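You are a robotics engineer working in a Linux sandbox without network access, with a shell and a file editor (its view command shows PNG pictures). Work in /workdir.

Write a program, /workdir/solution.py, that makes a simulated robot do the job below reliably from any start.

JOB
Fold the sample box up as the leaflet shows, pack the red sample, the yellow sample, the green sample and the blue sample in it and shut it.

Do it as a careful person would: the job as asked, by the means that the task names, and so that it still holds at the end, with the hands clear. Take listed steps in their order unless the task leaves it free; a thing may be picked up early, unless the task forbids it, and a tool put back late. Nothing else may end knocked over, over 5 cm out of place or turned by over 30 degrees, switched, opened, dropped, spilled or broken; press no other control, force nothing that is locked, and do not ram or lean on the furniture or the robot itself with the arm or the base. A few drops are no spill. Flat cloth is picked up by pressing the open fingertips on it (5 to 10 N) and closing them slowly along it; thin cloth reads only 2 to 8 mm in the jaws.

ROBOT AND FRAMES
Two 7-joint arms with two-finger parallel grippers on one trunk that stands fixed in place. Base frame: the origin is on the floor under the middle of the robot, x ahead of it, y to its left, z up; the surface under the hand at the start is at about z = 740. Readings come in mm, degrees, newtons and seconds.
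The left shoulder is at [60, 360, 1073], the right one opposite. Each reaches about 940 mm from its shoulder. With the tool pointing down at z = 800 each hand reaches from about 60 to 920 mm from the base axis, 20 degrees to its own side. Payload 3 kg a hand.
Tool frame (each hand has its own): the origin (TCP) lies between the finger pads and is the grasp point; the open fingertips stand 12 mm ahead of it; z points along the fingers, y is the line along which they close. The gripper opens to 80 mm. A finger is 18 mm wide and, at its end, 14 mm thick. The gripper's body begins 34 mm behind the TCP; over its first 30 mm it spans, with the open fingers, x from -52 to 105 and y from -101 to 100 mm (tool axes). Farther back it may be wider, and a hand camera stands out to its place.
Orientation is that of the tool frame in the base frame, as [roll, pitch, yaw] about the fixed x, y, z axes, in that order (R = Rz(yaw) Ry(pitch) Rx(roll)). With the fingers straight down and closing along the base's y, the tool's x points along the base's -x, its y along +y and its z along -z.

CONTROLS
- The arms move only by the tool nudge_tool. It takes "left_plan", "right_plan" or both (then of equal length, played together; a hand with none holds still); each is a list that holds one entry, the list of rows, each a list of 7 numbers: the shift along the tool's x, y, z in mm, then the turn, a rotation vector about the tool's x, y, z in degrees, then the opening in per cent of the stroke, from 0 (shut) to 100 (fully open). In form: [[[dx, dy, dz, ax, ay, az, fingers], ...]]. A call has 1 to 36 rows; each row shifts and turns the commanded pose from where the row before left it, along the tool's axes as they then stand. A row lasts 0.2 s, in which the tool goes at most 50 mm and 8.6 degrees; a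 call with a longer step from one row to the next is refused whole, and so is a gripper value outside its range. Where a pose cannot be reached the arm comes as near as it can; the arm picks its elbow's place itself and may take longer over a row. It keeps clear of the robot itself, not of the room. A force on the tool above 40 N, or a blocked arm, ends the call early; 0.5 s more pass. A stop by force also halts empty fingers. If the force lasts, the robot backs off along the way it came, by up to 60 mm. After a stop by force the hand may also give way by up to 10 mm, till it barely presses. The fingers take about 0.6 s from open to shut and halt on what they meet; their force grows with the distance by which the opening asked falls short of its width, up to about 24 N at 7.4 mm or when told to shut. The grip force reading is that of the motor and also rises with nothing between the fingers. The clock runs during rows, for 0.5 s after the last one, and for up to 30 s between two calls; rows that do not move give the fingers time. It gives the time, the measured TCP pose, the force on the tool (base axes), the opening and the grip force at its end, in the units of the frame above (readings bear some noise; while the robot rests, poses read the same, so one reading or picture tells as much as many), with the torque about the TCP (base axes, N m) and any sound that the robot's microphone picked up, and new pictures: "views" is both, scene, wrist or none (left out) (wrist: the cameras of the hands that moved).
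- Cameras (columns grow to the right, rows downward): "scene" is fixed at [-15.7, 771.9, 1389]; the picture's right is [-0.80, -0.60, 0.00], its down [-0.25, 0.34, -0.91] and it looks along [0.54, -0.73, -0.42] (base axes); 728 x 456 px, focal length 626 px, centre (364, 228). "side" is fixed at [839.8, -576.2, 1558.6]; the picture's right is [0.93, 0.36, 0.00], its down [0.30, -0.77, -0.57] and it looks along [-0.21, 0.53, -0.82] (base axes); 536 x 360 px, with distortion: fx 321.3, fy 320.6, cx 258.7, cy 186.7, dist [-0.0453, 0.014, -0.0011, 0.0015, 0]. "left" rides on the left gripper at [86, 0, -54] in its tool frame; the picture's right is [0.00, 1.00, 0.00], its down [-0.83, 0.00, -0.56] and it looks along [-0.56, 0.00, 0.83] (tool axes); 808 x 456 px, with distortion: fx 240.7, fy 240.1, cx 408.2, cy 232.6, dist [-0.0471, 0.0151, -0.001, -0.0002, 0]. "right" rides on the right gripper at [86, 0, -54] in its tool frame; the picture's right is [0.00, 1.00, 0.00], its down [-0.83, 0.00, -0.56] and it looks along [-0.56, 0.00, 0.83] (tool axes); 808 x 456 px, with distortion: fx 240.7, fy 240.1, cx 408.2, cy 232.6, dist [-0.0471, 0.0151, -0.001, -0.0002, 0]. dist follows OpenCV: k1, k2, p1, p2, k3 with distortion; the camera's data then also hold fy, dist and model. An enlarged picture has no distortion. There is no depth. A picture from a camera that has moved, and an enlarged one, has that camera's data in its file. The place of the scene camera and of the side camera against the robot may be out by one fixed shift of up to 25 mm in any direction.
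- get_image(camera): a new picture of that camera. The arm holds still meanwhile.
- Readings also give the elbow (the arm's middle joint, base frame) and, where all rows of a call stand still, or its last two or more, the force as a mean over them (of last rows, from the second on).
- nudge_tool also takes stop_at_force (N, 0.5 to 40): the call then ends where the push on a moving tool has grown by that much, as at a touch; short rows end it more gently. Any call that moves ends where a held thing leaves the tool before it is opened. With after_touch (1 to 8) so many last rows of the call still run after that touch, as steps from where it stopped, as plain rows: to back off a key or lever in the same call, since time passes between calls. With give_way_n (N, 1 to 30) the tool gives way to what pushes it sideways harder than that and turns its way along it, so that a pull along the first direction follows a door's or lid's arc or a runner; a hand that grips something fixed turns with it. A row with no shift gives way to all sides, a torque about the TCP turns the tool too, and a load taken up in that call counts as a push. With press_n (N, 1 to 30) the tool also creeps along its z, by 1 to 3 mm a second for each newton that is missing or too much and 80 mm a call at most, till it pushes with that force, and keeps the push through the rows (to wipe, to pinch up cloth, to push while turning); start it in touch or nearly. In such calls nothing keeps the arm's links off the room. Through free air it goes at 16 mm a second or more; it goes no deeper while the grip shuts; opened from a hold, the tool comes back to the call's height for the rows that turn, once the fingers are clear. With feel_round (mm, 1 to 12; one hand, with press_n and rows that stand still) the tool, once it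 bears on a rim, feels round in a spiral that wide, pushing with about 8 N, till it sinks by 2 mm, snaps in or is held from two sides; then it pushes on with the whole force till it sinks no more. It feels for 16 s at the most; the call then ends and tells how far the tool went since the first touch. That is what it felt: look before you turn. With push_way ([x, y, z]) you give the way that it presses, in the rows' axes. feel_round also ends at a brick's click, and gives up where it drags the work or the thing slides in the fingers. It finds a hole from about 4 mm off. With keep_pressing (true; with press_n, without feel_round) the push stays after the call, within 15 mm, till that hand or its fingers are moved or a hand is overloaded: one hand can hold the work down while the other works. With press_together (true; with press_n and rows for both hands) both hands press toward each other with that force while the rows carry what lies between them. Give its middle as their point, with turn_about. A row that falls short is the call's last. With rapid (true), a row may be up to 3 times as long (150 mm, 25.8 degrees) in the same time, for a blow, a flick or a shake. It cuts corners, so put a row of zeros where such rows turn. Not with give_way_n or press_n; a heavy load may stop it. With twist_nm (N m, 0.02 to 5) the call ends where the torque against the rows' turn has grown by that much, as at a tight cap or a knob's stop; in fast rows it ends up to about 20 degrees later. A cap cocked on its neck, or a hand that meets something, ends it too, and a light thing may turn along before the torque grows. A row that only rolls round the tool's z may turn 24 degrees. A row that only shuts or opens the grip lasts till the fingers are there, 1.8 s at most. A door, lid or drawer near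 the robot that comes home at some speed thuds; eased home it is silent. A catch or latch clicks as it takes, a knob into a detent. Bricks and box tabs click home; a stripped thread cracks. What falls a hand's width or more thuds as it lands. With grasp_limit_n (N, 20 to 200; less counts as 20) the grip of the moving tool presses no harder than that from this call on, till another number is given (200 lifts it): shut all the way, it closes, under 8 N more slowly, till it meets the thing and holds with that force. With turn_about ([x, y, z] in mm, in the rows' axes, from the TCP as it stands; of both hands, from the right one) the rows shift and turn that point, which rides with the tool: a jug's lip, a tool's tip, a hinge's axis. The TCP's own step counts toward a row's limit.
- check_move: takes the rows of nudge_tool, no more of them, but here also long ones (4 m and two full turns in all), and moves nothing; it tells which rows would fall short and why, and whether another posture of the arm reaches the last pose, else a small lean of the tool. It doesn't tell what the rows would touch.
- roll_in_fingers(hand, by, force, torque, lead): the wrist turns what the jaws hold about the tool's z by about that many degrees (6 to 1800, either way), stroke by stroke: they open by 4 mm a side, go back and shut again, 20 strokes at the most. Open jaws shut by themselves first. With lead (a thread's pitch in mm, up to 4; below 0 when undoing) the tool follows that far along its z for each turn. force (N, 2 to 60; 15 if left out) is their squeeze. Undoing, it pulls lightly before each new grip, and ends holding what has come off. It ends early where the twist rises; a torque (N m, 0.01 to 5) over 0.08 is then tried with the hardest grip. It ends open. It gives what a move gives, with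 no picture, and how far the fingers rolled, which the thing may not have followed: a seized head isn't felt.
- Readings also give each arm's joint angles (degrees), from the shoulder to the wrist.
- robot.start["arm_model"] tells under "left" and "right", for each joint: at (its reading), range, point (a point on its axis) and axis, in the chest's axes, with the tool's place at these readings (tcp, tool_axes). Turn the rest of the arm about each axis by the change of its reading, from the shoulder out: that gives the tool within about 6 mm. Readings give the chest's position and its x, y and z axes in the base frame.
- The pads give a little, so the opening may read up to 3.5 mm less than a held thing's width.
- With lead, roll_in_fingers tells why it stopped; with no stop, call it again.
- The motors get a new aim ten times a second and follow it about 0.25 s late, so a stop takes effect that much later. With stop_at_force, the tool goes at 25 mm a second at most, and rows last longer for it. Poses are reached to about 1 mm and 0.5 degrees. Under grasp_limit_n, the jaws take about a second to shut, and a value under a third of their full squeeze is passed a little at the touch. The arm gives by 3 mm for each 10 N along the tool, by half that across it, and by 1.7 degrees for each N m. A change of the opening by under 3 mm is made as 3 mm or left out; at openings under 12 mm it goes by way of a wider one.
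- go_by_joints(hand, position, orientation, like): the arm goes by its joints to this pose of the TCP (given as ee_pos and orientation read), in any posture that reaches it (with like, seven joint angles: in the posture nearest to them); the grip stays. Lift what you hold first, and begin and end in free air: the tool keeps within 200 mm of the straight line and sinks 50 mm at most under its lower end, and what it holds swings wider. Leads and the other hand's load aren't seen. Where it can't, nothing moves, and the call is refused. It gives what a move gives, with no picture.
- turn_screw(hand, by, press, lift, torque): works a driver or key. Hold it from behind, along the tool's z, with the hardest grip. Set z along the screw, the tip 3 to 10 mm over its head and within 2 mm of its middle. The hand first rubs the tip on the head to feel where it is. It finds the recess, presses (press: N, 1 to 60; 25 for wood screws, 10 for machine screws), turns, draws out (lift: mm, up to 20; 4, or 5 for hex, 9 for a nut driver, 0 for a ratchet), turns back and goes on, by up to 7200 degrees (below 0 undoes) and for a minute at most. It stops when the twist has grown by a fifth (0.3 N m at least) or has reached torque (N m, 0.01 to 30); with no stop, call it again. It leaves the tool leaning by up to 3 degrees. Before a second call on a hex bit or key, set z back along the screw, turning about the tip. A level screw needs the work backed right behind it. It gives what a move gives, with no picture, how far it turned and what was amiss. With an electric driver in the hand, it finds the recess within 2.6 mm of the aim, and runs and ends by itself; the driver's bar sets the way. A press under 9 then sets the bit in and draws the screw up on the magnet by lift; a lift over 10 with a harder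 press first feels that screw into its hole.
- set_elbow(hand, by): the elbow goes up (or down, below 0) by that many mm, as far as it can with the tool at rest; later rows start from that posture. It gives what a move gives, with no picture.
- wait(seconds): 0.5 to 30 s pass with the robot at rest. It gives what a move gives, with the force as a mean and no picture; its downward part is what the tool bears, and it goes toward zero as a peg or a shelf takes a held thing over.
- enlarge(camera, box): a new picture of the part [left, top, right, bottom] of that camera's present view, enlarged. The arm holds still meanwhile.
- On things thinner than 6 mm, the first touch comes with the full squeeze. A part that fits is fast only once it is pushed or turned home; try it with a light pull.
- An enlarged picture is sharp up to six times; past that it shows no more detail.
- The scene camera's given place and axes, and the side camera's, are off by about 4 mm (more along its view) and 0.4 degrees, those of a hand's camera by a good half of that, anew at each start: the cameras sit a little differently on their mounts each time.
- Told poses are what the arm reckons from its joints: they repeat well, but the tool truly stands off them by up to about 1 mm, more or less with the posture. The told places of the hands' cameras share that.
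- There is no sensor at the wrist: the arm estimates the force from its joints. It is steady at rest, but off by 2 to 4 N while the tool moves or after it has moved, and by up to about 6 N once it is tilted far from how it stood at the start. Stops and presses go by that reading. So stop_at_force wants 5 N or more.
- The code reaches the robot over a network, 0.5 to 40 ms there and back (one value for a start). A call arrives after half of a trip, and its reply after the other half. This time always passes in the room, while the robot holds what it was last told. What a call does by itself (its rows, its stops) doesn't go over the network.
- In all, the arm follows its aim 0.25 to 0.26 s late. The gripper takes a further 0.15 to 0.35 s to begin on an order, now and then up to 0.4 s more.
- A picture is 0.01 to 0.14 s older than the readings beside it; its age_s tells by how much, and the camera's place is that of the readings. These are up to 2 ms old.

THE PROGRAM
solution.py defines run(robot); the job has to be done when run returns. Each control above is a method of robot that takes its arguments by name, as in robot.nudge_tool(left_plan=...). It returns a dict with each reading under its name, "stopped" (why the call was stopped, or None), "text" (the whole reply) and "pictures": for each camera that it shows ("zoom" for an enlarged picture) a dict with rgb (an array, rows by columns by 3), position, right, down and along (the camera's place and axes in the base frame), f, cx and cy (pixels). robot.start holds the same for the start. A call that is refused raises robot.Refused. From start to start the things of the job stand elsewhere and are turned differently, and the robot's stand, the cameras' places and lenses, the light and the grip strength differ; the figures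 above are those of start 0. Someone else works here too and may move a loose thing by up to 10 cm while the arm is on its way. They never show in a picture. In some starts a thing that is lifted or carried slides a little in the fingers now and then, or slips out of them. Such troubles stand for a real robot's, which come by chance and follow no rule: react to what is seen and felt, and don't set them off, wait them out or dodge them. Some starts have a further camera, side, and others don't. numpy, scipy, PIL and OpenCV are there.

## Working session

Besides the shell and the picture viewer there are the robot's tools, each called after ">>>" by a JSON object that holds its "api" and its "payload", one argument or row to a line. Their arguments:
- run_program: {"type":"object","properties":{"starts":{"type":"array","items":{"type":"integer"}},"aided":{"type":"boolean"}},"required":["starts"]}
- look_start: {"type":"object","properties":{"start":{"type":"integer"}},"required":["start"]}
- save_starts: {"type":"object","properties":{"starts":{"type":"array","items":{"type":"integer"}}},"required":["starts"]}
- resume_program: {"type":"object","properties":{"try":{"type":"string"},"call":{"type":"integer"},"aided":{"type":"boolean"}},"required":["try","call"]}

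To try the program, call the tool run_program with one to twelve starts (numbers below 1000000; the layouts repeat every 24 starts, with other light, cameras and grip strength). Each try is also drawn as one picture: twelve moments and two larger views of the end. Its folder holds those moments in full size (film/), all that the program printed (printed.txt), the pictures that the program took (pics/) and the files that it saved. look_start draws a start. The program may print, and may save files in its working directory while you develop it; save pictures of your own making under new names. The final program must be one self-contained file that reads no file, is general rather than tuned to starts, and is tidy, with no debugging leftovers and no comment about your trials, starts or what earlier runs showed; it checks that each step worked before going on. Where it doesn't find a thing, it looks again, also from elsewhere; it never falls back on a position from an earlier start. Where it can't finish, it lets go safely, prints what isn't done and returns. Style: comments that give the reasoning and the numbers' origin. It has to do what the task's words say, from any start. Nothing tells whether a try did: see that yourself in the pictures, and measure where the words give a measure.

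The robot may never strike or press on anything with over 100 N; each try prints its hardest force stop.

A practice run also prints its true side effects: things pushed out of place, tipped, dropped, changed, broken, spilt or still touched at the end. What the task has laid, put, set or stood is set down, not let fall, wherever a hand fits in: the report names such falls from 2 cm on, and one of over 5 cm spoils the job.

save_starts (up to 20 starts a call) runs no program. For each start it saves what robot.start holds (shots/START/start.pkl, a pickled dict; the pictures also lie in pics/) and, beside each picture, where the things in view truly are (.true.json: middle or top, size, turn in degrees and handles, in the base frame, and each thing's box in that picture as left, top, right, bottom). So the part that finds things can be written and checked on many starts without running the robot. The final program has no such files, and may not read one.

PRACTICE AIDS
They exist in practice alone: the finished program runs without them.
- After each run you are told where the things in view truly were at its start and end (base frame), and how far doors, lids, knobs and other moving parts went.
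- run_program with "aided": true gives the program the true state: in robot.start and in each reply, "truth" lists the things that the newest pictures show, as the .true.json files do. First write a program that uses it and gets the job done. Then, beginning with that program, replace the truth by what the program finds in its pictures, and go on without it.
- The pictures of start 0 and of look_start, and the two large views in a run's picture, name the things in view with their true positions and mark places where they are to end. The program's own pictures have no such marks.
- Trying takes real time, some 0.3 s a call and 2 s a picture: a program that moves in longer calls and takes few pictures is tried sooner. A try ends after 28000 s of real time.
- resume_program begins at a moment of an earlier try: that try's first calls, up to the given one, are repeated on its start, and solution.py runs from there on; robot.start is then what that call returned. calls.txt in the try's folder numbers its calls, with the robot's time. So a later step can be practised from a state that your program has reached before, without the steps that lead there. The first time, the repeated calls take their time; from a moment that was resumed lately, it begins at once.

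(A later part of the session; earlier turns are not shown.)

>>> {"api": "run_program", "payload": {
  "starts": [29,37,5,20,1,3,7,9,14,15,17,19],
  "aided": true
}}

```text
start 29: the program ran to its end; ended at 1092 s after 343 calls; force stops 1, the hardest at 142 N; side effects: none; picture: runs/082_start29/film.png
truly, at the start (base frame, mm): sample box middle [679.0, -192.0, 741.0], turned -170.0 degrees; red sample middle [829.0, -5.0, 755.0], turned -24.0 degrees; sample box inside top [679.0, -193.0, 743.0], turned -170.0 degrees; yellow sample middle [731.0, 60.0, 755.0], turned 165.0 degrees; green sample middle [731.0, 161.0, 755.0], turned -9.0 degrees; blue sample middle [842.0, 92.0, 755.0], turned -96.0 degrees; sample box right back ear middle [583.0, -304.0, 741.0], turned to 0.0 degrees (shut 90.0, open 0.0); sample box right lid wing middle [609.0, -393.0, 741.0], turned to 0.0 degrees (shut 90.0, open 0.0); sample box right side middle [567.0, -211.0, 741.0], turned to 0.0 degrees (shut 90.0, open 0.0); sample box back wall middle [695.0, -285.0, 741.0], turned to -0.0 degrees (shut 90.0, open 0.0); sample box lid middle [711.0, -372.0, 741.0], turned to -0.0 degrees (shut 90.0, open 0.0); piston needle middle [447.0, 260.0, 772.0], turned 90.0 degrees; sample box right front ear middle [550.0, -116.0, 741.0], turned to -0.0 degrees (shut 90.0, open 0.0); piston needle middle [447.0, 310.0, 772.0], turned 90.0 degrees; sample box lid flap middle [725.0, -456.0, 741.0], turned to 0.0 degrees (shut 90.0, open 0.0); piston needle middle [447.0, 360.0, 772.0], turned 90.0 degrees
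truly, at the end (base frame, mm): sample box middle [617.0, -172.0, 742.0], turned -173.0 degrees; red sample middle [829.0, -5.0, 755.0], turned -24.0 degrees; sample box inside top [617.0, -174.0, 743.0], turned -173.0 degrees; yellow sample middle [731.0, 60.0, 755.0], turned 165.0 degrees; green sample middle [731.0, 161.0, 755.0], turned -9.0 degrees; blue sample middle [842.0, 92.0, 755.0], turned -96.0 degrees; sample box back wall middle [628.0, -266.0, 742.0], turned to -0.0 degrees (shut 90.0, open 0.0); sample box lid middle [639.0, -354.0, 742.0], turned to 0.0 degrees (shut 90.0, open 0.0); sample box left back ear middle [741.0, -252.0, 742.0], turned to 0.0 degrees (shut 90.0, open 0.0); sample box right back ear middle [515.0, -279.0, 742.0], turned to 0.0 degrees (shut 90.0, open 0.0); sample box left side middle [730.0, -159.0, 742.0], turned to 0.0 degrees (shut 90.0, open 0.0); sample box left lid wing middle [742.0, -345.0, 742.0], turned to 1.0 degrees (shut 90.0, open 0.0); sample box right side middle [504.0, -186.0, 742.0], turned to 0.0 degrees (shut 90.0, open 0.0); sample box right lid wing middle [536.0, -370.0, 742.0], turned to 0.1 degrees (shut 90.0, open 0.0); sample box front wall middle [606.0, -79.0, 742.0], turned to 0.6 degrees (shut 90.0, open 0.0); sample box lid flap middle [649.0, -438.0, 742.0], turned to 0.6 degrees (shut 90.0, open 0.0)
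truly, parts that move: sample box right back ear turns from 90 (shut) to 0 (open) degrees: 0 at the start, 0 to 0 on the way, 0 at the end; sample box right lid wing turns from 90 (shut) to 0 (open) degrees: 0 at the start, 0 to 0.1 on the way, 0.1 at the end; sample box right side turns from 90 (shut) to 0 (open) degrees: 0 at the start, 0 to 0 on the way, 0 at the end; sample box back wall turns from 90 (shut) to 0 (open) degrees: -0 at the start, -0.4 to -0 on the way, -0 at the end; sample box lid turns from 90 (shut) to 0 (open) degrees: -0 at the start, -0 to 0.3 on the way, 0 at the end; sample box right front ear turns from 90 (shut) to 0 (open) degrees: -0 at the start, -0 to -0 on the way, 0 at the end; sample box lid flap turns from 90 (shut) to 0 (open) degrees: 0 at the start, 0 to 0.7 on the way, 0.6 at the end; sample box inner wall turns from 90 (shut) to 0 (open) degrees: 0 at the start, 0 to 0.1 on the way, 0.1 at the end

start 37: the program ran to its end; ended at 1199 s after 386 calls; force stops 1, the hardest at 375 N; side effects: sample box on the floor; picture: runs/082_start37/film.png
truly, at the start (base frame, mm): sample box middle [686.0, -272.0, 741.0], turned 169.0 degrees; red sample middle [631.0, -23.0, 755.0], turned -105.0 degrees; sample box inside top [686.0, -274.0, 743.0], turned 169.0 degrees; yellow sample middle [768.0, -55.0, 755.0], turned 66.0 degrees; green sample middle [836.0, -105.0, 755.0], turned 109.0 degrees; blue sample middle [709.0, 36.0, 755.0], turned -125.0 degrees; sample box right side middle [574.0, -250.0, 741.0], turned to 0.0 degrees (shut 90.0, open 0.0); sample box right back ear middle [556.0, -342.0, 741.0], turned to 0.0 degrees (shut 90.0, open 0.0); paint strainer middle [383.0, 460.0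, 766.0], turned 90.0 degrees; sample box right front ear middle [592.0, -155.0, 741.0], turned to -0.0 degrees (shut 90.0, open 0.0); sample box right lid wing middle [549.0, -435.0, 741.0], turned to 0.0 degrees (shut 90.0, open 0.0); sample box back wall middle [668.0, -365.0, 741.0], turned to -0.0 degrees (shut 90.0, open 0.0); valve seat middle [383.0, 343.0, 752.0], turned 90.0 degrees; sample box front wall middle [704.0, -180.0, 741.0], turned to -0.0 degrees (shut 90.0, open 0.0); sample box lid middle [651.0, -452.0, 741.0], turned to -0.0 degrees (shut 90.0, open 0.0); sample box wall top middle [709.0, -154.0, 741.0], turned to -0.0 degrees (shut 90.0, open 0.0)
truly, at the end (base frame, mm): sample box middle [48.0, -392.0, 2.0], turned 84.0 degrees; red sample middle [624.0, 7.0, 755.0], turned 180.0 degrees; sample box inside top [46.0, -392.0, 3.0], turned 84.0 degrees; yellow sample middle [769.0, -50.0, 755.0], turned 150.0 degrees; green sample middle [836.0, -105.0, 755.0], turned 109.0 degrees; blue sample middle [709.0, 36.0, 755.0], turned -125.0 degrees; piston needle middle [447.0, 110.0, 772.0], turned 90.0 degrees; piston needle middle [447.0, 160.0, 772.0], turned 90.0 degrees; piston needle middle [447.0, 210.0, 772.0], turned 90.0 degrees; valve spring middle [399.0, 110.0, 760.0], turned 90.0 degrees; valve spring middle [399.0, 160.0, 760.0], turned 90.0 degrees; needle stand middle [423.0, 160.0, 757.0], turned -90.0 degrees; valve spring middle [399.0, 210.0, 760.0], turned 90.0 degrees; valve seat middle [383.0, 285.0, 752.0], turned 90.0 degrees; leaflet middle [999.0, -377.0, 873.0], turned -91.0 degrees; valve seat middle [383.0, 343.0, 752.0], turned 90.0 degrees
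truly, parts that move: sample box right side turns from 90 (shut) to 0 (open) degrees: 0 at the start, 0 to 0 on the way, 0 at the end; sample box right back ear turns from 90 (shut) to 0 (open) degrees: 0 at the start, 0 to 0.1 on the way, 0 at the end; sample box right front ear turns from 90 (shut) to 0 (open) degrees: -0 at the start, -0 to -0 on the way, 0 at the end; sample box right lid wing turns from 90 (shut) to 0 (open) degrees: 0 at the start, 0 to 0 on the way, 0 at the end; sample box back wall turns from 90 (shut) to 0 (open) degrees: -0 at the start, -0 to -0 on the way, -0 at the end; sample box front wall turns from 90 (shut) to 0 (open) degrees: -0 at the start, -0 to -0 on the way, 0 at the end; sample box lid turns from 90 (shut) to 0 (open) degrees: -0 at the start, -0 to 0.1 on the way, 0 at the end; sample box wall top turns from 90 (shut) to 0 (open) degrees: -0 at the start, -0.1 to -0 on the way, -0 at the end

start 5: the program ran to its end; ended at 1081 s after 341 calls; force stops 1, the hardest at 52 N; side effects: none; picture: runs/082_start5/film.png
truly, at the start (base frame, mm): sample box middle [679.0, -192.0, 741.0], turned -170.0 degrees; red sample middle [829.0, -5.0, 755.0], turned -24.0 degrees; sample box inside top [679.0, -193.0, 743.0], turned -170.0 degrees; yellow sample middle [731.0, 60.0, 755.0], turned 165.0 degrees; green sample middle [731.0, 161.0, 755.0], turned -9.0 degrees; blue sample middle [842.0, 92.0, 755.0], turned -96.0 degrees; sample box right side middle [567.0, -211.0, 741.0], turned to 0.0 degrees (shut 90.0, open 0.0); sample box right back ear middle [583.0, -304.0, 741.0], turned to 0.0 degrees (shut 90.0, open 0.0); sample box right front ear middle [550.0, -116.0, 741.0], turned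 to -0.0 degrees (shut 90.0, open 0.0); piston needle middle [447.0, 260.0, 772.0], turned 90.0 degrees; sample box right lid wing middle [609.0, -393.0, 741.0], turned to 0.0 degrees (shut 90.0, open 0.0); piston needle middle [447.0, 310.0, 772.0], turned 90.0 degrees; sample box back wall middle [695.0, -285.0, 741.0], turned to -0.0 degrees (shut 90.0, open 0.0); piston needle middle [447.0, 360.0, 772.0], turned 90.0 degrees; sample box front wall middle [663.0, -99.0, 741.0], turned to -0.0 degrees (shut 90.0, open 0.0); valve spring middle [399.0, 260.0, 760.0], turned 90.0 degrees
truly, at the end (base frame, mm): sample box middle [634.0, -160.0, 742.0], turned -179.0 degrees; red sample middle [829.0, -5.0, 755.0], turned -24.0 degrees; sample box inside top [634.0, -162.0, 743.0], turned -179.0 degrees; yellow sample middle [731.0, 60.0, 755.0], turned 165.0 degrees; green sample middle [731.0, 161.0, 755.0], turned -9.0 degrees; blue sample middle [842.0, 92.0, 755.0], turned -96.0 degrees; sample box back wall middle [636.0, -254.0, 742.0], turned to -0.0 degrees (shut 90.0, open 0.0); sample box lid middle [637.0, -343.0, 742.0], turned to 0.0 degrees (shut 90.0, open 0.0); sample box left back ear middle [749.0, -252.0, 742.0], turned to 0.0 degrees (shut 90.0, open 0.0); sample box right back ear middle [522.0, -255.0, 742.0], turned to 0.0 degrees (shut 90.0, open 0.0); sample box left lid wing middle [741.0, -345.0, 742.0], turned to 0.3 degrees (shut 90.0, open 0.0); sample box right lid wing middle [533.0, -348.0, 742.0], turned to 0.0 degrees (shut 90.0, open 0.0); sample box left side middle [748.0, -159.0, 742.0], turned to 0.0 degrees (shut 90.0, open 0.0); sample box right side middle [520.0, -162.0, 742.0], turned to 0.0 degrees (shut 90.0, open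 0.0); sample box lid flap middle [638.0, -428.0, 742.0], turned to 0.1 degrees (shut 90.0, open 0.0); sample box front wall middle [633.0, -66.0, 742.0], turned to 0.5 degrees (shut 90.0, open 0.0)
truly, parts that move: sample box right side turns from 90 (shut) to 0 (open) degrees: 0 at the start, 0 to 0 on the way, 0 at the end; sample box right back ear turns from 90 (shut) to 0 (open) degrees: 0 at the start, 0 to 0 on the way, 0 at the end; sample box right front ear turns from 90 (shut) to 0 (open) degrees: -0 at the start, -0 to -0 on the way, 0 at the end; sample box right lid wing turns from 90 (shut) to 0 (open) degrees: 0 at the start, 0 to 0.1 on the way, 0 at the end; sample box back wall turns from 90 (shut) to 0 (open) degrees: -0 at the start, -0.1 to -0 on the way, -0 at the end; sample box front wall turns from 90 (shut) to 0 (open) degrees: -0 at the start, -0 to 0.7 on the way, 0.5 at the end; sample box lid turns from 90 (shut) to 0 (open) degrees: -0 at the start, -0 to 0.1 on the way, 0 at the end; sample box inner wall turns from 90 (shut) to 0 (open) degrees: 0 at the start, 0 to 0.1 on the way, 0 at the end

start 20: the program ran to its end; ended at 1157 s after 379 calls; force stops 0; side effects: none; picture: runs/082_start20/film.png
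truly, at the start (base frame, mm): sample box middle [707.0, -303.0, 741.0], turned 176.0 degrees; red sample middle [565.0, -110.0, 755.0], turned -170.0 degrees; sample box inside top [706.0, -305.0, 743.0], turned 176.0 degrees; yellow sample middle [817.0, -70.0, 755.0], turned 14.0 degrees; green sample middle [649.0, -30.0, 755.0], turned -170.0 degrees; blue sample middle [753.0, 34.0, 755.0], turned -39.0 degrees; piston needle middle [397.0, 110.0, 772.0], turned 90.0 degrees; piston needle middle [397.0, 160.0, 772.0], turned 90.0 degrees; leaflet middle [737.0, 310.0, 873.0], turned -90.0 degrees; piston needle middle [397.0, 210.0, 772.0], turned 90.0 degrees; blue bonnet middle [413.0, 290.0, 770.0], turned 90.0 degrees; sample box right side middle [593.0, -294.0, 741.0], turned to 0.0 degrees (shut 90.0, open 0.0); needle stand middle [373.0, 160.0, 757.0], turned -90.0 degrees; valve spring middle [349.0, 110.0, 760.0], turned 90.0 degrees; sample box right back ear middle [586.0, -388.0, 741.0], turned to 0.0 degrees (shut 90.0, open 0.0); valve spring middle [349.0, 160.0, 760.0], turned 90.0 degrees
truly, at the end (base frame, mm): sample box middle [607.0, -230.0, 742.0], turned 179.0 degrees; red sample middle [711.0, -23.0, 755.0], turned 120.0 degrees; sample box inside top [607.0, -232.0, 743.0], turned 179.0 degrees; yellow sample middle [817.0, -70.0, 755.0], turned 14.0 degrees; green sample middle [622.0, 9.0, 755.0], turned -179.0 degrees; blue sample middle [753.0, 34.0, 755.0], turned -39.0 degrees; sample box back wall middle [606.0, -324.0, 742.0], turned to -0.0 degrees (shut 90.0, open 0.0); sample box lid middle [605.0, -413.0, 742.0], turned to 0.0 degrees (shut 90.0, open 0.0); sample box right back ear middle [492.0, -322.0, 742.0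], turned to 0.0 degrees (shut 90.0, open 0.0); sample box left back ear middle [720.0, -325.0, 742.0], turned to 0.0 degrees (shut 90.0, open 0.0); sample box right lid wing middle [501.0, -415.0, 742.0], turned to 0.2 degrees (shut 90.0, open 0.0); sample box right side middle [493.0, -229.0, 742.0], turned to 0.0 degrees (shut 90.0, open 0.0); sample box left lid wing middle [708.0, -418.0, 742.0], turned to 0.1 degrees (shut 90.0, open 0.0); sample box left side middle [721.0, -232.0, 742.0], turned to 0.0 degrees (shut 90.0, open 0.0); sample box lid flap middle [603.0, -498.0, 742.0], turned to 0.0 degrees (shut 90.0, open 0.0); sample box front wall middle [608.0, -136.0, 742.0], turned to 0.0 degrees (shut 90.0, open 0.0)
truly, parts that move: sample box right side turns from 90 (shut) to 0 (open) degrees: 0 at the start, 0 to 0 on the way, 0 at the end; sample box right back ear turns from 90 (shut) to 0 (open) degrees: 0 at the start, 0 to 0 on the way, 0 at the end; sample box right front ear turns from 90 (shut) to 0 (open) degrees: -0 at the start, -0 to -0 on the way, 0 at the end; sample box back wall turns from 90 (shut) to 0 (open) degrees: -0 at the start, -0 to -0 on the way, -0 at the end; sample box front wall turns from 90 (shut) to 0 (open) degrees: -0 at the start, -0 to -0 on the way, 0 at the end; sample box lid turns from 90 (shut) to 0 (open) degrees: -0 at the start, -0 to 0.1 on the way, 0 at the end; sample box left back ear turns from 90 (shut) to 0 (open) degrees: 0 at the start, 0 to 0 on the way, 0 at the end; sample box left side turns from 90 (shut) to 0 (open) degrees: 0 at the start, 0 to 0 on the way, 0 at the end

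start 1: the program ran to its end; ended at 1152 s after 378 calls; force stops 0; side effects: none; picture: runs/082_start1/film.png
truly, at the start (base frame, mm): sample box middle [636.0, -224.0, 741.0], turned -170.0 degrees; red sample middle [534.0, 48.0, 755.0], turned -109.0 degrees; sample box inside top [636.0, -226.0, 743.0], turned -170.0 degrees; yellow sample middle [719.0, 43.0, 755.0], turned -178.0 degrees; green sample middle [640.0, 13.0, 755.0], turned 117.0 degrees; blue sample middle [730.0, 108.0, 755.0], turned -12.0 degrees; sample box right back ear middle [539.0, -336.0, 741.0], turned to 0.0 degrees (shut 90.0, open 0.0); sample box right side middle [523.0, -244.0, 741.0], turned to 0.0 degrees (shut 90.0, open 0.0); sample box right lid wing middle [565.0, -425.0, 741.0], turned to 0.0 degrees (shut 90.0, open 0.0); sample box right front ear middle [507.0, -148.0, 741.0], turned to -0.0 degrees (shut 90.0, open 0.0); leaflet middle [737.0, 410.0, 873.0], turned -90.0 degrees; sample box back wall middle [652.0, -317.0, 741.0], turned to -0.0 degrees (shut 90.0, open 0.0); sample box lid middle [667.0, -405.0, 741.0], turned to -0.0 degrees (shut 90.0, open 0.0); sample box front wall middle [620.0, -131.0, 741.0], turned to -0.0 degrees (shut 90.0, open 0.0); sample box wall top middle [615.0, -106.0, 741.0], turned to -0.0 degrees (shut 90.0, open 0.0); sample box inner wall middle [611.0, -81.0, 741.0], turned to 0.0 degrees (shut 90.0, open 0.0)
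truly, at the end (base frame, mm): sample box middle [603.0, -216.0, 742.0], turned -180.0 degrees; red sample middle [534.0, 48.0, 755.0], turned -109.0 degrees; sample box inside top [603.0, -218.0, 743.0], turned -180.0 degrees; yellow sample middle [719.0, 43.0, 755.0], turned -178.0 degrees; green sample middle [631.0, 19.0, 755.0], turned 150.0 degrees; blue sample middle [730.0, 108.0, 755.0], turned -12.0 degrees; sample box back wall middle [603.0, -310.0, 742.0], turned to -0.0 degrees (shut 90.0, open 0.0); sample box lid middle [603.0, -399.0, 741.0], turned to 0.0 degrees (shut 90.0, open 0.0); sample box left back ear middle [717.0, -309.0, 742.0], turned to 0.0 degrees (shut 90.0, open 0.0); sample box right back ear middle [489.0, -310.0, 742.0], turned to 0.0 degrees (shut 90.0, open 0.0); sample box left lid wing middle [707.0, -402.0, 742.0], turned to 0.1 degrees (shut 90.0, open 0.0); sample box left side middle [717.0, -216.0, 742.0], turned to 0.0 degrees (shut 90.0, open 0.0); sample box right lid wing middle [499.0, -402.0, 742.0], turned to 0.2 degrees (shut 90.0, open 0.0); sample box right side middle [489.0, -216.0, 742.0], turned to 0.0 degrees (shut 90.0, open 0.0); sample box lid flap middle [604.0, -484.0, 742.0], turned to 0.0 degrees (shut 90.0, open 0.0); sample box front wall middle [603.0, -122.0, 742.0], turned to 0.0 degrees (shut 90.0, open 0.0)
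truly, parts that move: sample box right back ear turns from 90 (shut) to 0 (open) degrees: 0 at the start, 0 to 0 on the way, 0 at the end; sample box right side turns from 90 (shut) to 0 (open) degrees: 0 at the start, 0 to 0 on the way, 0 at the end; sample box right lid wing turns from 90 (shut) to 0 (open) degrees: 0 at the start, 0 to 0.2 on the way, 0.2 at the end; sample box right front ear turns from 90 (shut) to 0 (open) degrees: -0 at the start, -0 to -0 on the way, 0 at the end; sample box back wall turns from 90 (shut) to 0 (open) degrees: -0 at the start, -0 to -0 on the way, -0 at the end; sample box lid turns from 90 (shut) to 0 (open) degrees: -0 at the start, -0 to 0.1 on the way, 0 at the end; sample box front wall turns from 90 (shut) to 0 (open) degrees: -0 at the start, -0 to -0 on the way, 0 at the end; sample box wall top turns from 90 (shut) to 0 (open) degrees: -0 at the start, -0.1 to -0 on the way, -0.1 at the end

start 3: the program ran to its end; ended at 1197 s after 400 calls; force stops 0; side effects: none; picture: runs/082_start3/film.png
truly, at the start (base frame, mm): sample box middle [643.0, -192.0, 741.0], turned 156.0 degrees; red sample middle [565.0, -1.0, 755.0], turned -180.0 degrees; sample box inside top [642.0, -193.0, 743.0], turned 156.0 degrees; yellow sample middle [761.0, 11.0, 755.0], turned 35.0 degrees; green sample middle [755.0, 111.0, 755.0], turned 13.0 degrees; blue sample middle [595.0, 72.0, 755.0], turned 128.0 degrees; leaflet middle [737.0, 410.0, 873.0], turned -90.0 degrees; piston needle middle [397.0, 210.0, 772.0], turned 90.0 degrees; piston needle middle [397.0, 260.0, 772.0], turned 90.0 degrees; sample box lid middle [567.0, -359.0, 741.0], turned to -0.0 degrees (shut 90.0, open 0.0);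 sample box right lid wing middle [471.0, -318.0, 741.0], turned to 0.0 degrees (shut 90.0, open 0.0); sample box back wall middle [604.0, -277.0, 741.0], turned to -0.0 degrees (shut 90.0, open 0.0); piston needle middle [397.0, 310.0, 772.0], turned 90.0 degrees; sample box right back ear middle [500.0, -230.0, 741.0], turned to 0.0 degrees (shut 90.0, open 0.0); sample box lid flap middle [532.0, -436.0, 741.0], turned to 0.0 degrees (shut 90.0, open 0.0); sample box inner wall middle [703.0, -59.0, 741.0], turned to 0.0 degrees (shut 90.0, open 0.0)
truly, at the end (base frame, mm): sample box middle [606.0, -183.0, 742.0], turned 178.0 degrees; red sample middle [531.0, 47.0, 755.0], turned 60.0 degrees; sample box inside top [606.0, -184.0, 743.0], turned 178.0 degrees; yellow sample middle [761.0, 11.0, 755.0], turned 35.0 degrees; green sample middle [755.0, 111.0, 755.0], turned 13.0 degrees; blue sample middle [595.0, 72.0, 755.0], turned 128.0 degrees; sample box back wall middle [604.0, -277.0, 742.0], turned to -0.0 degrees (shut 90.0, open 0.0); sample box lid middle [601.0, -366.0, 742.0], turned to 0.0 degrees (shut 90.0, open 0.0); sample box right back ear middle [490.0, -273.0, 742.0], turned to 0.0 degrees (shut 90.0, open 0.0); sample box left back ear middle [717.0, -280.0, 742.0], turned to 0.0 degrees (shut 90.0, open 0.0); sample box right lid wing middle [497.0, -366.0, 742.0], turned to 0.2 degrees (shut 90.0, open 0.0); sample box left lid wing middle [705.0, -372.0, 742.0], turned to 0.1 degrees (shut 90.0, open 0.0); sample box right side middle [492.0, -179.0, 742.0], turned to 0.0 degrees (shut 90.0, open 0.0); sample box left side middle [721.0, -186.0, 742.0], turned to 0.0 degrees (shut 90.0, open 0.0); sample box lid flap middle [598.0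, -450.0, 742.0], turned to 0.0 degrees (shut 90.0, open 0.0); sample box front wall middle [609.0, -88.0, 742.0], turned to 0.0 degrees (shut 90.0, open 0.0)
truly, parts that move: sample box lid turns from 90 (shut) to 0 (open) degrees: -0 at the start, -0 to 0.1 on the way, 0 at the end; sample box right lid wing turns from 90 (shut) to 0 (open) degrees: 0 at the start, 0 to 0.2 on the way, 0.2 at the end; sample box back wall turns from 90 (shut) to 0 (open) degrees: -0 at the start, -0 to -0 on the way, -0 at the end; sample box right back ear turns from 90 (shut) to 0 (open) degrees: 0 at the start, 0 to 0 on the way, 0 at the end; sample box lid flap turns from 90 (shut) to 0 (open) degrees: 0 at the start, 0 to 0 on the way, 0 at the end; sample box inner wall turns from 90 (shut) to 0 (open) degrees: 0 at the start, 0 to 0.1 on the way, 0 at the end; sample box left lid wing turns from 90 (shut) to 0 (open) degrees: 0 at the start, 0 to 0.1 on the way, 0.1 at the end; sample box left back ear turns from 90 (shut) to 0 (open) degrees: 0 at the start, 0 to 0 on the way, 0 at the end

start 7: the program ran to its end; ended at 1135 s after 355 calls; force stops 0; side effects: none; picture: runs/082_start7/film.png
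truly, at the start (base frame, mm): sample box middle [676.0, -297.0, 741.0], turned 155.0 degrees; red sample middle [578.0, -58.0, 755.0], turned 93.0 degrees; sample box inside top [675.0, -298.0, 743.0], turned 155.0 degrees; yellow sample middle [649.0, 12.0, 755.0], turned -105.0 degrees; green sample middle [805.0, 23.0, 755.0], turned -130.0 degrees; blue sample middle [795.0, -80.0, 755.0], turned 176.0 degrees; leaflet middle [737.0, 310.0, 873.0], turned -90.0 degrees; sample box right back ear middle [533.0, -334.0, 741.0], turned to 0.0 degrees (shut 90.0, open 0.0); piston needle middle [397.0, 160.0, 772.0], turned 90.0 degrees; sample box back wall middle [636.0, -382.0, 741.0], turned to -0.0 degrees (shut 90.0, open 0.0); piston needle middle [397.0, 210.0, 772.0], turned 90.0 degrees; piston needle middle [397.0, 110.0, 772.0], turned 90.0 degrees; sample box right side middle [573.0, -249.0, 741.0], turned to 0.0 degrees (shut 90.0, open 0.0); sample box right lid wing middle [504.0, -422.0, 741.0], turned to 0.0 degrees (shut 90.0, open 0.0); blue bonnet middle [413.0, 290.0, 770.0], turned 90.0 degrees; sample box lid middle [599.0, -463.0, 741.0], turned to -0.0 degrees (shut 90.0, open 0.0)
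truly, at the end (base frame, mm): sample box middle [610.0, -233.0, 742.0], turned 177.0 degrees; red sample middle [574.0, 8.0, 755.0], turned 0.0 degrees; sample box inside top [610.0, -234.0, 743.0], turned 177.0 degrees; yellow sample middle [649.0, 12.0, 755.0], turned -105.0 degrees; green sample middle [805.0, 23.0, 755.0], turned -130.0 degrees; blue sample middle [795.0, -80.0, 755.0], turned 176.0 degrees; sample box back wall middle [605.0, -327.0, 742.0], turned to -0.0 degrees (shut 90.0, open 0.0); sample box lid middle [599.0, -416.0, 742.0], turned to 0.0 degrees (shut 90.0, open 0.0); sample box left back ear middle [718.0, -333.0, 742.0], turned to 0.0 degrees (shut 90.0, open 0.0); sample box right back ear middle [491.0, -320.0, 742.0], turned to 0.0 degrees (shut 90.0, open 0.0); sample box left lid wing middle [703.0, -424.0, 742.0], turned to 0.1 degrees (shut 90.0, open 0.0); sample box right lid wing middle [496.0, -413.0, 742.0], turned to 0.1 degrees (shut 90.0, open 0.0); sample box left side middle [724.0, -239.0, 742.0], turned to 0.0 degrees (shut 90.0, open 0.0); sample box right side middle [496.0, -226.0, 742.0], turned to 0.0 degrees (shut 90.0, open 0.0); sample box lid flap middle [595.0, -500.0, 742.0], turned to 0.0 degrees (shut 90.0, open 0.0); sample box front wall middle [615.0, -139.0, 742.0], turned to 0.0 degrees (shut 90.0, open 0.0)
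truly, parts that move: sample box right back ear turns from 90 (shut) to 0 (open) degrees: 0 at the start, 0 to 0.1 on the way, 0 at the end; sample box back wall turns from 90 (shut) to 0 (open) degrees: -0 at the start, -0 to -0 on the way, -0 at the end; sample box right side turns from 90 (shut) to 0 (open) degrees: 0 at the start, 0 to 0 on the way, 0 at the end; sample box right lid wing turns from 90 (shut) to 0 (open) degrees: 0 at the start, 0 to 0.1 on the way, 0.1 at the end; sample box lid turns from 90 (shut) to 0 (open) degrees: -0 at the start, -0 to 0.1 on the way, 0 at the end; sample box right front ear turns from 90 (shut) to 0 (open) degrees: -0 at the start, -0 to -0 on the way, 0 at the end; sample box left back ear turns from 90 (shut) to 0 (open) degrees: 0 at the start, 0 to 0.1 on the way, 0 at the end; sample box left side turns from 90 (shut) to 0 (open) degrees: 0 at the start, 0 to 0 on the way, 0 at the end

start 9: the program ran to its end; ended at 1072 s after 329 calls; force stops 0; side effects: none; picture: runs/082_start9/film.png
truly, at the start (base frame, mm): sample box middle [703.0, -107.0, 741.0], turned 174.0 degrees; red sample middle [743.0, 130.0, 755.0], turned -42.0 degrees; sample box inside top [703.0, -109.0, 743.0], turned 174.0 degrees; yellow sample middle [667.0, 237.0, 755.0], turned -164.0 degrees; green sample middle [567.0, 121.0, 755.0], turned 150.0 degrees; blue sample middle [820.0, 129.0, 755.0], turned 91.0 degrees; sample box right lid wing middle [581.0, -282.0, 741.0], turned to 0.0 degrees (shut 90.0, open 0.0); sample box right back ear middle [580.0, -189.0, 741.0], turned to 0.0 degrees (shut 90.0, open 0.0); sample box back wall middle [694.0, -201.0, 741.0], turned to -0.0 degrees (shut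 90.0, open 0.0); sample box lid middle [685.0, -289.0, 741.0], turned to -0.0 degrees (shut 90.0, open 0.0); sample box right side middle [590.0, -95.0, 741.0], turned to 0.0 degrees (shut 90.0, open 0.0); sample box lid flap middle [676.0, -373.0, 741.0], turned to 0.0 degrees (shut 90.0, open 0.0); sample box left lid wing middle [788.0, -303.0, 741.0], turned to 0.0 degrees (shut 90.0, open 0.0); sample box left back ear middle [807.0, -212.0, 741.0], turned to 0.0 degrees (shut 90.0, open 0.0); sample box left side middle [817.0, -119.0, 741.0], turned to 0.0 degrees (shut 90.0, open 0.0); sample box right front ear middle [600.0, 1.0, 741.0], turned to -0.0 degrees (shut 90.0, open 0.0)
truly, at the end (base frame, mm): sample box middle [609.0, -147.0, 742.0], turned 179.0 degrees; red sample middle [743.0, 130.0, 755.0], turned -42.0 degrees; sample box inside top [609.0, -149.0, 743.0], turned 179.0 degrees; yellow sample middle [667.0, 237.0, 755.0], turned -164.0 degrees; green sample middle [567.0, 121.0, 755.0], turned 150.0 degrees; blue sample middle [820.0, 129.0, 755.0], turned 91.0 degrees; sample box back wall middle [608.0, -241.0, 741.0], turned to -0.0 degrees (shut 90.0, open 0.0); sample box lid middle [607.0, -330.0, 742.0], turned to 0.0 degrees (shut 90.0, open 0.0); sample box right back ear middle [494.0, -240.0, 742.0], turned to 0.0 degrees (shut 90.0, open 0.0); sample box left back ear middle [722.0, -242.0, 742.0], turned to 0.0 degrees (shut 90.0, open 0.0); sample box right lid wing middle [503.0, -332.0, 742.0], turned to 0.2 degrees (shut 90.0, open 0.0); sample box left lid wing middle [711.0, -334.0, 742.0], turned to 0.1 degrees (shut 90.0, open 0.0); sample box right side middle [495.0, -146.0, 742.0], turned to 0.0 degrees (shut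 90.0, open 0.0); sample box left side middle [723.0, -148.0, 742.0], turned to 0.0 degrees (shut 90.0, open 0.0); sample box lid flap middle [606.0, -415.0, 742.0], turned to 0.0 degrees (shut 90.0, open 0.0); sample box front wall middle [610.0, -53.0, 742.0], turned to 0.0 degrees (shut 90.0, open 0.0)
truly, parts that move: sample box right lid wing turns from 90 (shut) to 0 (open) degrees: 0 at the start, 0 to 0.2 on the way, 0.2 at the end; sample box right back ear turns from 90 (shut) to 0 (open) degrees: 0 at the start, 0 to 0 on the way, 0 at the end; sample box back wall turns from 90 (shut) to 0 (open) degrees: -0 at the start, -0 to -0 on the way, -0 at the end; sample box lid turns from 90 (shut) to 0 (open) degrees: -0 at the start, -0 to 0.1 on the way, 0 at the end; sample box right side turns from 90 (shut) to 0 (open) degrees: 0 at the start, 0 to 0 on the way, 0 at the end; sample box lid flap turns from 90 (shut) to 0 (open) degrees: 0 at the start, 0 to 0 on the way, 0 at the end; sample box left lid wing turns from 90 (shut) to 0 (open) degrees: 0 at the start, 0 to 0.1 on the way, 0.1 at the end; sample box left back ear turns from 90 (shut) to 0 (open) degrees: 0 at the start, 0 to 0 on the way, 0 at the end

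start 14: the program ran to its end; ended at 1094 s after 338 calls; force stops 0; side effects: none; picture: runs/082_start14/film.png
truly, at the start (base frame, mm): sample box middle [630.0, -238.0, 741.0], turned 172.0 degrees; red sample middle [576.0, 124.0, 755.0], turned 50.0 degrees; sample box inside top [630.0, -240.0, 743.0], turned 172.0 degrees; yellow sample middle [766.0, -29.0, 755.0], turned -177.0 degrees; green sample middle [759.0, 37.0, 755.0], turned 41.0 degrees; blue sample middle [662.0, 53.0, 755.0], turned -59.0 degrees; sample box right back ear middle [504.0, -314.0, 741.0], turned to 0.0 degrees (shut 90.0, open 0.0); sample box right side middle [517.0, -222.0, 741.0], turned to 0.0 degrees (shut 90.0, open 0.0); sample box back wall middle [617.0, -331.0, 741.0], turned to -0.0 degrees (shut 90.0, open 0.0); sample box right lid wing middle [501.0, -407.0, 741.0], turned to 0.0 degrees (shut 90.0, open 0.0); leaflet middle [737.0, 410.0, 873.0], turned -90.0 degrees; sample box lid middle [604.0, -419.0, 741.0], turned to -0.0 degrees (shut 90.0, open 0.0); sample box right front ear middle [531.0, -126.0, 741.0], turned to -0.0 degrees (shut 90.0, open 0.0); sample box front wall middle [644.0, -145.0, 741.0], turned to -0.0 degrees (shut 90.0, open 0.0); sample box left back ear middle [730.0, -347.0, 741.0], turned to 0.0 degrees (shut 90.0, open 0.0); sample box wall top middle [648.0, -119.0, 741.0], turned to -0.0 degrees (shut 90.0, open 0.0)
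truly, at the end (base frame, mm): sample box middle [606.0, -182.0, 742.0], turned 178.0 degrees; red sample middle [576.0, 124.0, 755.0], turned 50.0 degrees; sample box inside top [606.0, -184.0, 743.0], turned 178.0 degrees; yellow sample middle [766.0, -29.0, 755.0], turned -177.0 degrees; green sample middle [759.0, 37.0, 755.0], turned 41.0 degrees; blue sample middle [662.0, 53.0, 755.0], turned -59.0 degrees; sample box back wall middle [603.0, -276.0, 742.0], turned to -0.0 degrees (shut 90.0, open 0.0); sample box lid middle [601.0, -365.0, 742.0], turned to 0.0 degrees (shut 90.0, open 0.0); sample box right back ear middle [489.0, -272.0, 742.0], turned to 0.0 degrees (shut 90.0, open 0.0); sample box left back ear middle [717.0, -279.0, 742.0], turned to 0.0 degrees (shut 90.0, open 0.0); sample box right lid wing middle [497.0, -365.0, 742.0], turned to 0.2 degrees (shut 90.0, open 0.0); sample box left lid wing middle [704.0, -371.0, 742.0], turned to 0.1 degrees (shut 90.0, open 0.0); sample box right side middle [491.0, -179.0, 742.0], turned to 0.0 degrees (shut 90.0, open 0.0); sample box left side middle [720.0, -185.0, 742.0], turned to 0.0 degrees (shut 90.0, open 0.0); sample box lid flap middle [598.0, -450.0, 742.0], turned to 0.0 degrees (shut 90.0, open 0.0); sample box front wall middle [608.0, -88.0, 742.0], turned to 0.0 degrees (shut 90.0, open 0.0)
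truly, parts that move: sample box right back ear turns from 90 (shut) to 0 (open) degrees: 0 at the start, 0 to 0.1 on the way, 0 at the end; sample box right side turns from 90 (shut) to 0 (open) degrees: 0 at the start, 0 to 0 on the way, 0 at the end; sample box back wall turns from 90 (shut) to 0 (open) degrees: -0 at the start, -0 to -0 on the way, -0 at the end; sample box right lid wing turns from 90 (shut) to 0 (open) degrees: 0 at the start, 0 to 0.2 on the way, 0.2 at the end; sample box lid turns from 90 (shut) to 0 (open) degrees: -0 at the start, -0 to 0.1 on the way, 0 at the end; sample box right front ear turns from 90 (shut) to 0 (open) degrees: -0 at the start, -0 to -0 on the way, 0 at the end; sample box front wall turns from 90 (shut) to 0 (open) degrees: -0 at the start, -0 to -0 on the way, 0 at the end; sample box left back ear turns from 90 (shut) to 0 (open) degrees: 0 at the start, 0 to 0 on the way, 0 at the end

start 15: the program ran to its end; ended at 1178 s after 400 calls; force stops 0; side effects: none; picture: runs/082_start15/film.png
truly, at the start (base frame, mm): sample box middle [685.0, -258.0, 741.0], turned 170.0 degrees; red sample middle [594.0, -10.0, 755.0], turned 105.0 degrees; sample box inside top [685.0, -260.0, 743.0], turned 170.0 degrees; yellow sample middle [529.0, -41.0, 755.0], turned -74.0 degrees; green sample middle [714.0, 4.0, 755.0], turned 177.0 degrees; blue sample middle [812.0, 24.0, 755.0], turned -9.0 degrees; piston needle middle [397.0, 160.0, 772.0], turned 90.0 degrees; piston needle middle [397.0, 210.0, 772.0], turned 90.0 degrees; sample box right lid wing middle [551.0, -424.0, 741.0], turned to 0.0 degrees (shut 90.0, open 0.0); piston needle middle [397.0, 260.0, 772.0], turned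 90.0 degrees; sample box right back ear middle [557.0, -331.0, 741.0], turned to 0.0 degrees (shut 90.0, open 0.0); sample box lid middle [653.0, -439.0, 741.0], turned to 0.0 degrees (shut 90.0, open 0.0); leaflet middle [737.0, 360.0, 873.0], turned -90.0 degrees; sample box back wall middle [669.0, -351.0, 741.0], turned to -0.0 degrees (shut 90.0, open 0.0); sample box lid flap middle [639.0, -522.0, 741.0], turned to 0.0 degrees (shut 90.0, open 0.0); needle stand middle [373.0, 210.0, 757.0], turned -90.0 degrees
truly, at the end (base frame, mm): sample box middle [608.0, -187.0, 742.0], turned 178.0 degrees; red sample middle [630.0, 42.0, 755.0], turned 120.0 degrees; sample box inside top [608.0, -189.0, 743.0], turned 178.0 degrees; yellow sample middle [781.0, -47.0, 755.0], turned 149.0 degrees; green sample middle [714.0, 4.0, 755.0], turned 177.0 degrees; blue sample middle [812.0, 24.0, 755.0], turned -9.0 degrees; sample box back wall middle [605.0, -281.0, 741.0], turned to -0.0 degrees (shut 90.0, open 0.0); sample box lid middle [602.0, -370.0, 742.0], turned to 0.0 degrees (shut 90.0, open 0.0); sample box right back ear middle [491.0, -277.0, 742.0], turned to 0.0 degrees (shut 90.0, open 0.0); sample box left back ear middle [719.0, -284.0, 742.0], turned to 0.0 degrees (shut 90.0, open 0.0); sample box right lid wing middle [498.0, -370.0, 742.0], turned to 0.2 degrees (shut 90.0, open 0.0); sample box left lid wing middle [706.0, -376.0, 742.0], turned to 0.1 degrees (shut 90.0, open 0.0); sample box right side middle [494.0, -183.0, 742.0], turned to 0.0 degrees (shut 90.0, open 0.0); sample box left side middle [722.0, -191.0, 742.0], turned to 0.0 degrees (shut 90.0, open 0.0); sample box lid flap middle [600.0, -455.0, 742.0], turned to 0.0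 degrees (shut 90.0, open 0.0); sample box front wall middle [611.0, -93.0, 742.0], turned to 0.0 degrees (shut 90.0, open 0.0)
truly, parts that move: sample box right lid wing turns from 90 (shut) to 0 (open) degrees: 0 at the start, 0 to 0.2 on the way, 0.2 at the end; sample box right back ear turns from 90 (shut) to 0 (open) degrees: 0 at the start, 0 to 0.1 on the way, 0 at the end; sample box lid turns from 90 (shut) to 0 (open) degrees: 0 at the start, 0 to 0.1 on the way, 0 at the end; sample box back wall turns from 90 (shut) to 0 (open) degrees: -0 at the start, -0 to -0 on the way, -0 at the end; sample box lid flap turns from 90 (shut) to 0 (open) degrees: 0 at the start, 0 to 0 on the way, 0 at the end; sample box right side turns from 90 (shut) to 0 (open) degrees: 0 at the start, 0 to 0 on the way, 0 at the end; sample box right front ear turns from 90 (shut) to 0 (open) degrees: -0 at the start, -0 to -0 on the way, 0 at the end; sample box left back ear turns from 90 (shut) to 0 (open) degrees: 0 at the start, 0 to 0 on the way, 0 at the end

start 17: the program ran to its end; ended at 1062 s after 332 calls; force stops 1, the hardest at 40 N; side effects: none; picture: runs/082_start17/film.png
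truly, at the start (base frame, mm): sample box middle [708.0, -108.0, 741.0], turned -179.0 degrees; red sample middle [612.0, 122.0, 755.0], turned 142.0 degrees; sample box inside top [708.0, -110.0, 743.0], turned -179.0 degrees; yellow sample middle [747.0, 193.0, 755.0], turned 75.0 degrees; green sample middle [734.0, 108.0, 755.0], turned -154.0 degrees; blue sample middle [834.0, 86.0, 755.0], turned 89.0 degrees; piston needle middle [447.0, 310.0, 772.0], turned 90.0 degrees; piston needle middle [447.0, 360.0, 772.0], turned 90.0 degrees; piston needle middle [447.0, 410.0, 772.0], turned 90.0 degrees; valve spring middle [399.0, 310.0, 760.0], turned 90.0 degrees; valve spring middle [399.0, 360.0, 760.0], turned 90.0 degrees; needle stand middle [423.0, 360.0, 757.0], turned -90.0 degrees; valve spring middle [399.0, 410.0, 760.0], turned 90.0 degrees; blue bonnet middle [463.0, 490.0, 770.0], turned 90.0 degrees; sample box right lid wing middle [607.0, -296.0, 741.0], turned to 0.0 degrees (shut 90.0, open 0.0); valve seat middle [383.0, 485.0, 752.0], turned 90.0 degrees
truly, at the end (base frame, mm): sample box middle [603.0, -145.0, 742.0], turned -170.0 degrees; red sample middle [612.0, 122.0, 755.0], turned 142.0 degrees; sample box inside top [603.0, -146.0, 743.0], turned -170.0 degrees; yellow sample middle [747.0, 193.0, 755.0], turned 75.0 degrees; green sample middle [734.0, 108.0, 755.0], turned -154.0 degrees; blue sample middle [834.0, 86.0, 755.0], turned 89.0 degrees; sample box back wall middle [619.0, -238.0, 742.0], turned to -0.0 degrees (shut 90.0, open 0.0); sample box lid middle [634.0, -325.0, 742.0], turned to 0.0 degrees (shut 90.0, open 0.0); sample box left back ear middle [731.0, -218.0, 742.0], turned to 0.0 degrees (shut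 90.0, open 0.0); sample box right back ear middle [506.0, -256.0, 742.0], turned to -0.0 degrees (shut 90.0, open 0.0); sample box left lid wing middle [736.0, -311.0, 742.0], turned to 1.3 degrees (shut 90.0, open 0.0); sample box right lid wing middle [532.0, -346.0, 742.0], turned to 0.0 degrees (shut 90.0, open 0.0); sample box left side middle [715.0, -126.0, 742.0], turned to 0.0 degrees (shut 90.0, open 0.0); sample box right side middle [490.0, -164.0, 742.0], turned to 0.0 degrees (shut 90.0, open 0.0); sample box lid flap middle [648.0, -409.0, 742.0], turned to 0.6 degrees (shut 90.0, open 0.0); sample box front wall middle [587.0, -52.0, 742.0], turned to 0.4 degrees (shut 90.0, open 0.0)
truly, parts that move: sample box right lid wing turns from 90 (shut) to 0 (open) degrees: 0 at the start, 0 to 0 on the way, 0 at the end; sample box right back ear turns from 90 (shut) to 0 (open) degrees: 0 at the start, 0 to 0 on the way, -0 at the end; sample box lid turns from 90 (shut) to 0 (open) degrees: -0 at the start, -0 to 0.4 on the way, 0 at the end; sample box right front ear turns from 90 (shut) to 0 (open) degrees: -0 at the start, -0 to -0 on the way, 0 at the end; sample box lid flap turns from 90 (shut) to 0 (open) degrees: 0 at the start, 0 to 0.7 on the way, 0.6 at the end; sample box back wall turns from 90 (shut) to 0 (open) degrees: -0 at the start, -0.5 to -0 on the way, -0 at the end; sample box inner wall turns from 90 (shut) to 0 (open) degrees: 0 at the start, 0 to 0.1 on the way, 0.1 at the end; sample box right side turns from 90 (shut) to 0 (open) degrees: 0 at the start, 0 to 0 on the way, 0 at the end

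start 19: the program ran to its end; ended at 1086 s after 335 calls; force stops 1, the hardest at 135 N; side effects: none; picture: runs/082_start19/film.png
truly, at the start (base frame, mm): sample box middle [735.0, -197.0, 741.0], turned -179.0 degrees; red sample middle [679.0, 60.0, 755.0], turned -126.0 degrees; sample box inside top [735.0, -198.0, 743.0], turned -179.0 degrees; yellow sample middle [595.0, 101.0, 755.0], turned -72.0 degrees; green sample middle [831.0, 22.0, 755.0], turned -108.0 degrees; blue sample middle [783.0, 117.0, 755.0], turned 85.0 degrees; piston needle middle [447.0, 260.0, 772.0], turned 90.0 degrees; piston needle middle [447.0, 310.0, 772.0], turned 90.0 degrees; piston needle middle [447.0, 360.0, 772.0], turned 90.0 degrees; sample box right side middle [620.0, -198.0, 741.0], turned to 0.0 degrees (shut 90.0, open 0.0); needle stand middle [423.0, 310.0, 757.0], turned -90.0 degrees; sample box right back ear middle [622.0, -292.0, 741.0], turned to 0.0 degrees (shut 90.0, open 0.0); sample box right front ear middle [619.0, -102.0, 741.0], turned to -0.0 degrees (shut 90.0, open 0.0); blue bonnet middle [463.0, 440.0, 770.0], turned 90.0 degrees; sample box right lid wing middle [634.0, -384.0, 741.0], turned to 0.0 degrees (shut 90.0, open 0.0); leaflet middle [787.0, 460.0, 873.0], turned -90.0 degrees
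truly, at the end (base frame, mm): sample box middle [608.0, -171.0, 742.0], turned -172.0 degrees; red sample middle [679.0, 60.0, 755.0], turned -126.0 degrees; sample box inside top [608.0, -173.0, 743.0], turned -172.0 degrees; yellow sample middle [595.0, 101.0, 755.0], turned -72.0 degrees; green sample middle [831.0, 22.0, 755.0], turned -108.0 degrees; blue sample middle [783.0, 117.0, 755.0], turned 85.0 degrees; sample box back wall middle [621.0, -264.0, 742.0], turned to -0.0 degrees (shut 90.0, open 0.0); sample box lid middle [634.0, -352.0, 742.0], turned to 0.0 degrees (shut 90.0, open 0.0); sample box right back ear middle [508.0, -280.0, 742.0], turned to 0.1 degrees (shut 90.0, open 0.0); sample box left back ear middle [734.0, -247.0, 742.0], turned to 0.0 degrees (shut 90.0, open 0.0); sample box right lid wing middle [532.0, -370.0, 742.0], turned to 0.1 degrees (shut 90.0, open 0.0); sample box left lid wing middle [738.0, -340.0, 742.0], turned to 1.2 degrees (shut 90.0, open 0.0); sample box right side middle [495.0, -188.0, 742.0], turned to 0.0 degrees (shut 90.0, open 0.0); sample box left side middle [720.0, -154.0, 742.0], turned to 0.0 degrees (shut 90.0, open 0.0); sample box lid flap middle [647.0, -436.0, 742.0], turned to 0.6 degrees (shut 90.0, open 0.0); sample box front wall middle [594.0, -78.0, 742.0], turned to 0.1 degrees (shut 90.0, open 0.0)
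truly, parts that move: sample box right side turns from 90 (shut) to 0 (open) degrees: 0 at the start, 0 to 0 on the way, 0 at the end; sample box right back ear turns from 90 (shut) to 0 (open) degrees: 0 at the start, 0 to 0.1 on the way, 0.1 at the end; sample box right front ear turns from 90 (shut) to 0 (open) degrees: -0 at the start, -0 to -0 on the way, 0 at the end; sample box right lid wing turns from 90 (shut) to 0 (open) degrees: 0 at the start, 0 to 0.1 on the way, 0.1 at the end; sample box back wall turns from 90 (shut) to 0 (open) degrees: -0 at the start, -0.4 to -0 on the way, -0 at the end; sample box lid turns from 90 (shut) to 0 (open) degrees: -0 at the start, -0 to 0.3 on the way, 0 at the end; sample box left back ear turns from 90 (shut) to 0 (open) degrees: 0 at the start, 0 to 0 on the way, 0 at the end; sample box left side turns from 90 (shut) to 0 (open) degrees: 0 at the start, 0 to 0 on the way, 0 at the end
```

```bash
cd /workdir; for d in runs/082_*; do echo $d $(grep -h '^RES' $d/printed.txt); done; grep -v '^$' runs/082_start37/printed.txt | tail -12 | cut -c1-200
```

```text
runs/082_start1 RES {'lid80': [186, []], 'lid45': [186, []], 'back80': [186, []], 'back45': [186, []]} [-10.4 2.8 28.1]
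runs/082_start14 RES {'lid80': [186, []], 'lid45': [186, []], 'back80': [186, []], 'back45': [186, []]} [-7.3 -1.4 26.4]
runs/082_start15 RES {'lid80': [186, []], 'lid45': [186, []], 'back80': [186, []], 'back45': [186, []]} [-6.6 -2.2 27.3]
runs/082_start17 RES {'lid80': [186, []], 'lid45': [186, []], 'back80': [155, [('40', 'down')]], 'back45': [186, []]} [-12.6 0.7 28.1]
runs/082_start19 RES {'lid80': [186, []], 'lid45': [168, [('135', 13)]], 'back80': [186, []], 'back45': [186, []]} [-8.2 1.8 25.9]
runs/082_start20 RES {'lid80': [186, []], 'lid45': [186, []], 'back80': [186, []], 'back45': [186, []]} [-7.5 3.1 24.5]
runs/082_start29 RES {'lid80': [167, [('142', 12)]], 'lid45': [186, []], 'back80': [186, []], 'back45': [186, []]} [-10.9 2.3 24.3]
runs/082_start3 RES {'lid80': [186, []], 'lid45': [186, []], 'back80': [186, []], 'back45': [186, []]} [-8.1 -1.1 27.4]
runs/082_start37 RES {'lid80': [181, [('375', 26)]], 'lid45': [186, []], 'back80': [186, []], 'back45': [186, []]} [-8.7 0.4 24.8]
runs/082_start5 RES {'lid80': [163, [('52', 8)]], 'lid45': [186, []], 'back80': [186, []], 'back45': [186, []]} [-8.2 1.2 27.1]
runs/082_start7 RES {'lid80': [186, []], 'lid45': [186, []], 'back80': [186, []], 'back45': [186, []]} [-6.4 -1.9 25.8]
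runs/082_start9 RES {'lid80': [186, []], 'lid45': [186, []], 'back80': [186, []], 'back45': [186, []]} [-8.7 -1.9 25.7]
#278 look1 NONE 0/183 2s d(578.9,163.9,95.4) 
#289 look1 NONE 0/168 2s d(578.9,163.9,95.4) 
#300 look1 NONE 0/152 2s d(578.9,163.9,95.4) 
#311 look1 NONE 0/174 2s d(578.9,163.9,95.4) 
#322 look1 NONE 0/186 2s d(578.9,163.9,95.4) 
#333 look1 NONE 0/168 2s d(578.9,163.9,95.4) 
#344 look1 NONE 2/156 2s d(578.9,163.9,95.4) 
#355 look1 NONE 0/170 2s d(578.9,163.9,95.4) 
#366 look1 NONE 0/183 2s d(578.9,163.9,95.4) 
#377 look1 NONE 0/169 2s d(578.9,163.9,95.4) 
RES {'lid80': [181, [('375', 26)]], 'lid45': [186, []], 'back80': [186, []], 'back45': [186, []]} [-8.7  0.4 24.8]
END 386  |48,-392,-739 y-96 t0 real=1063
```

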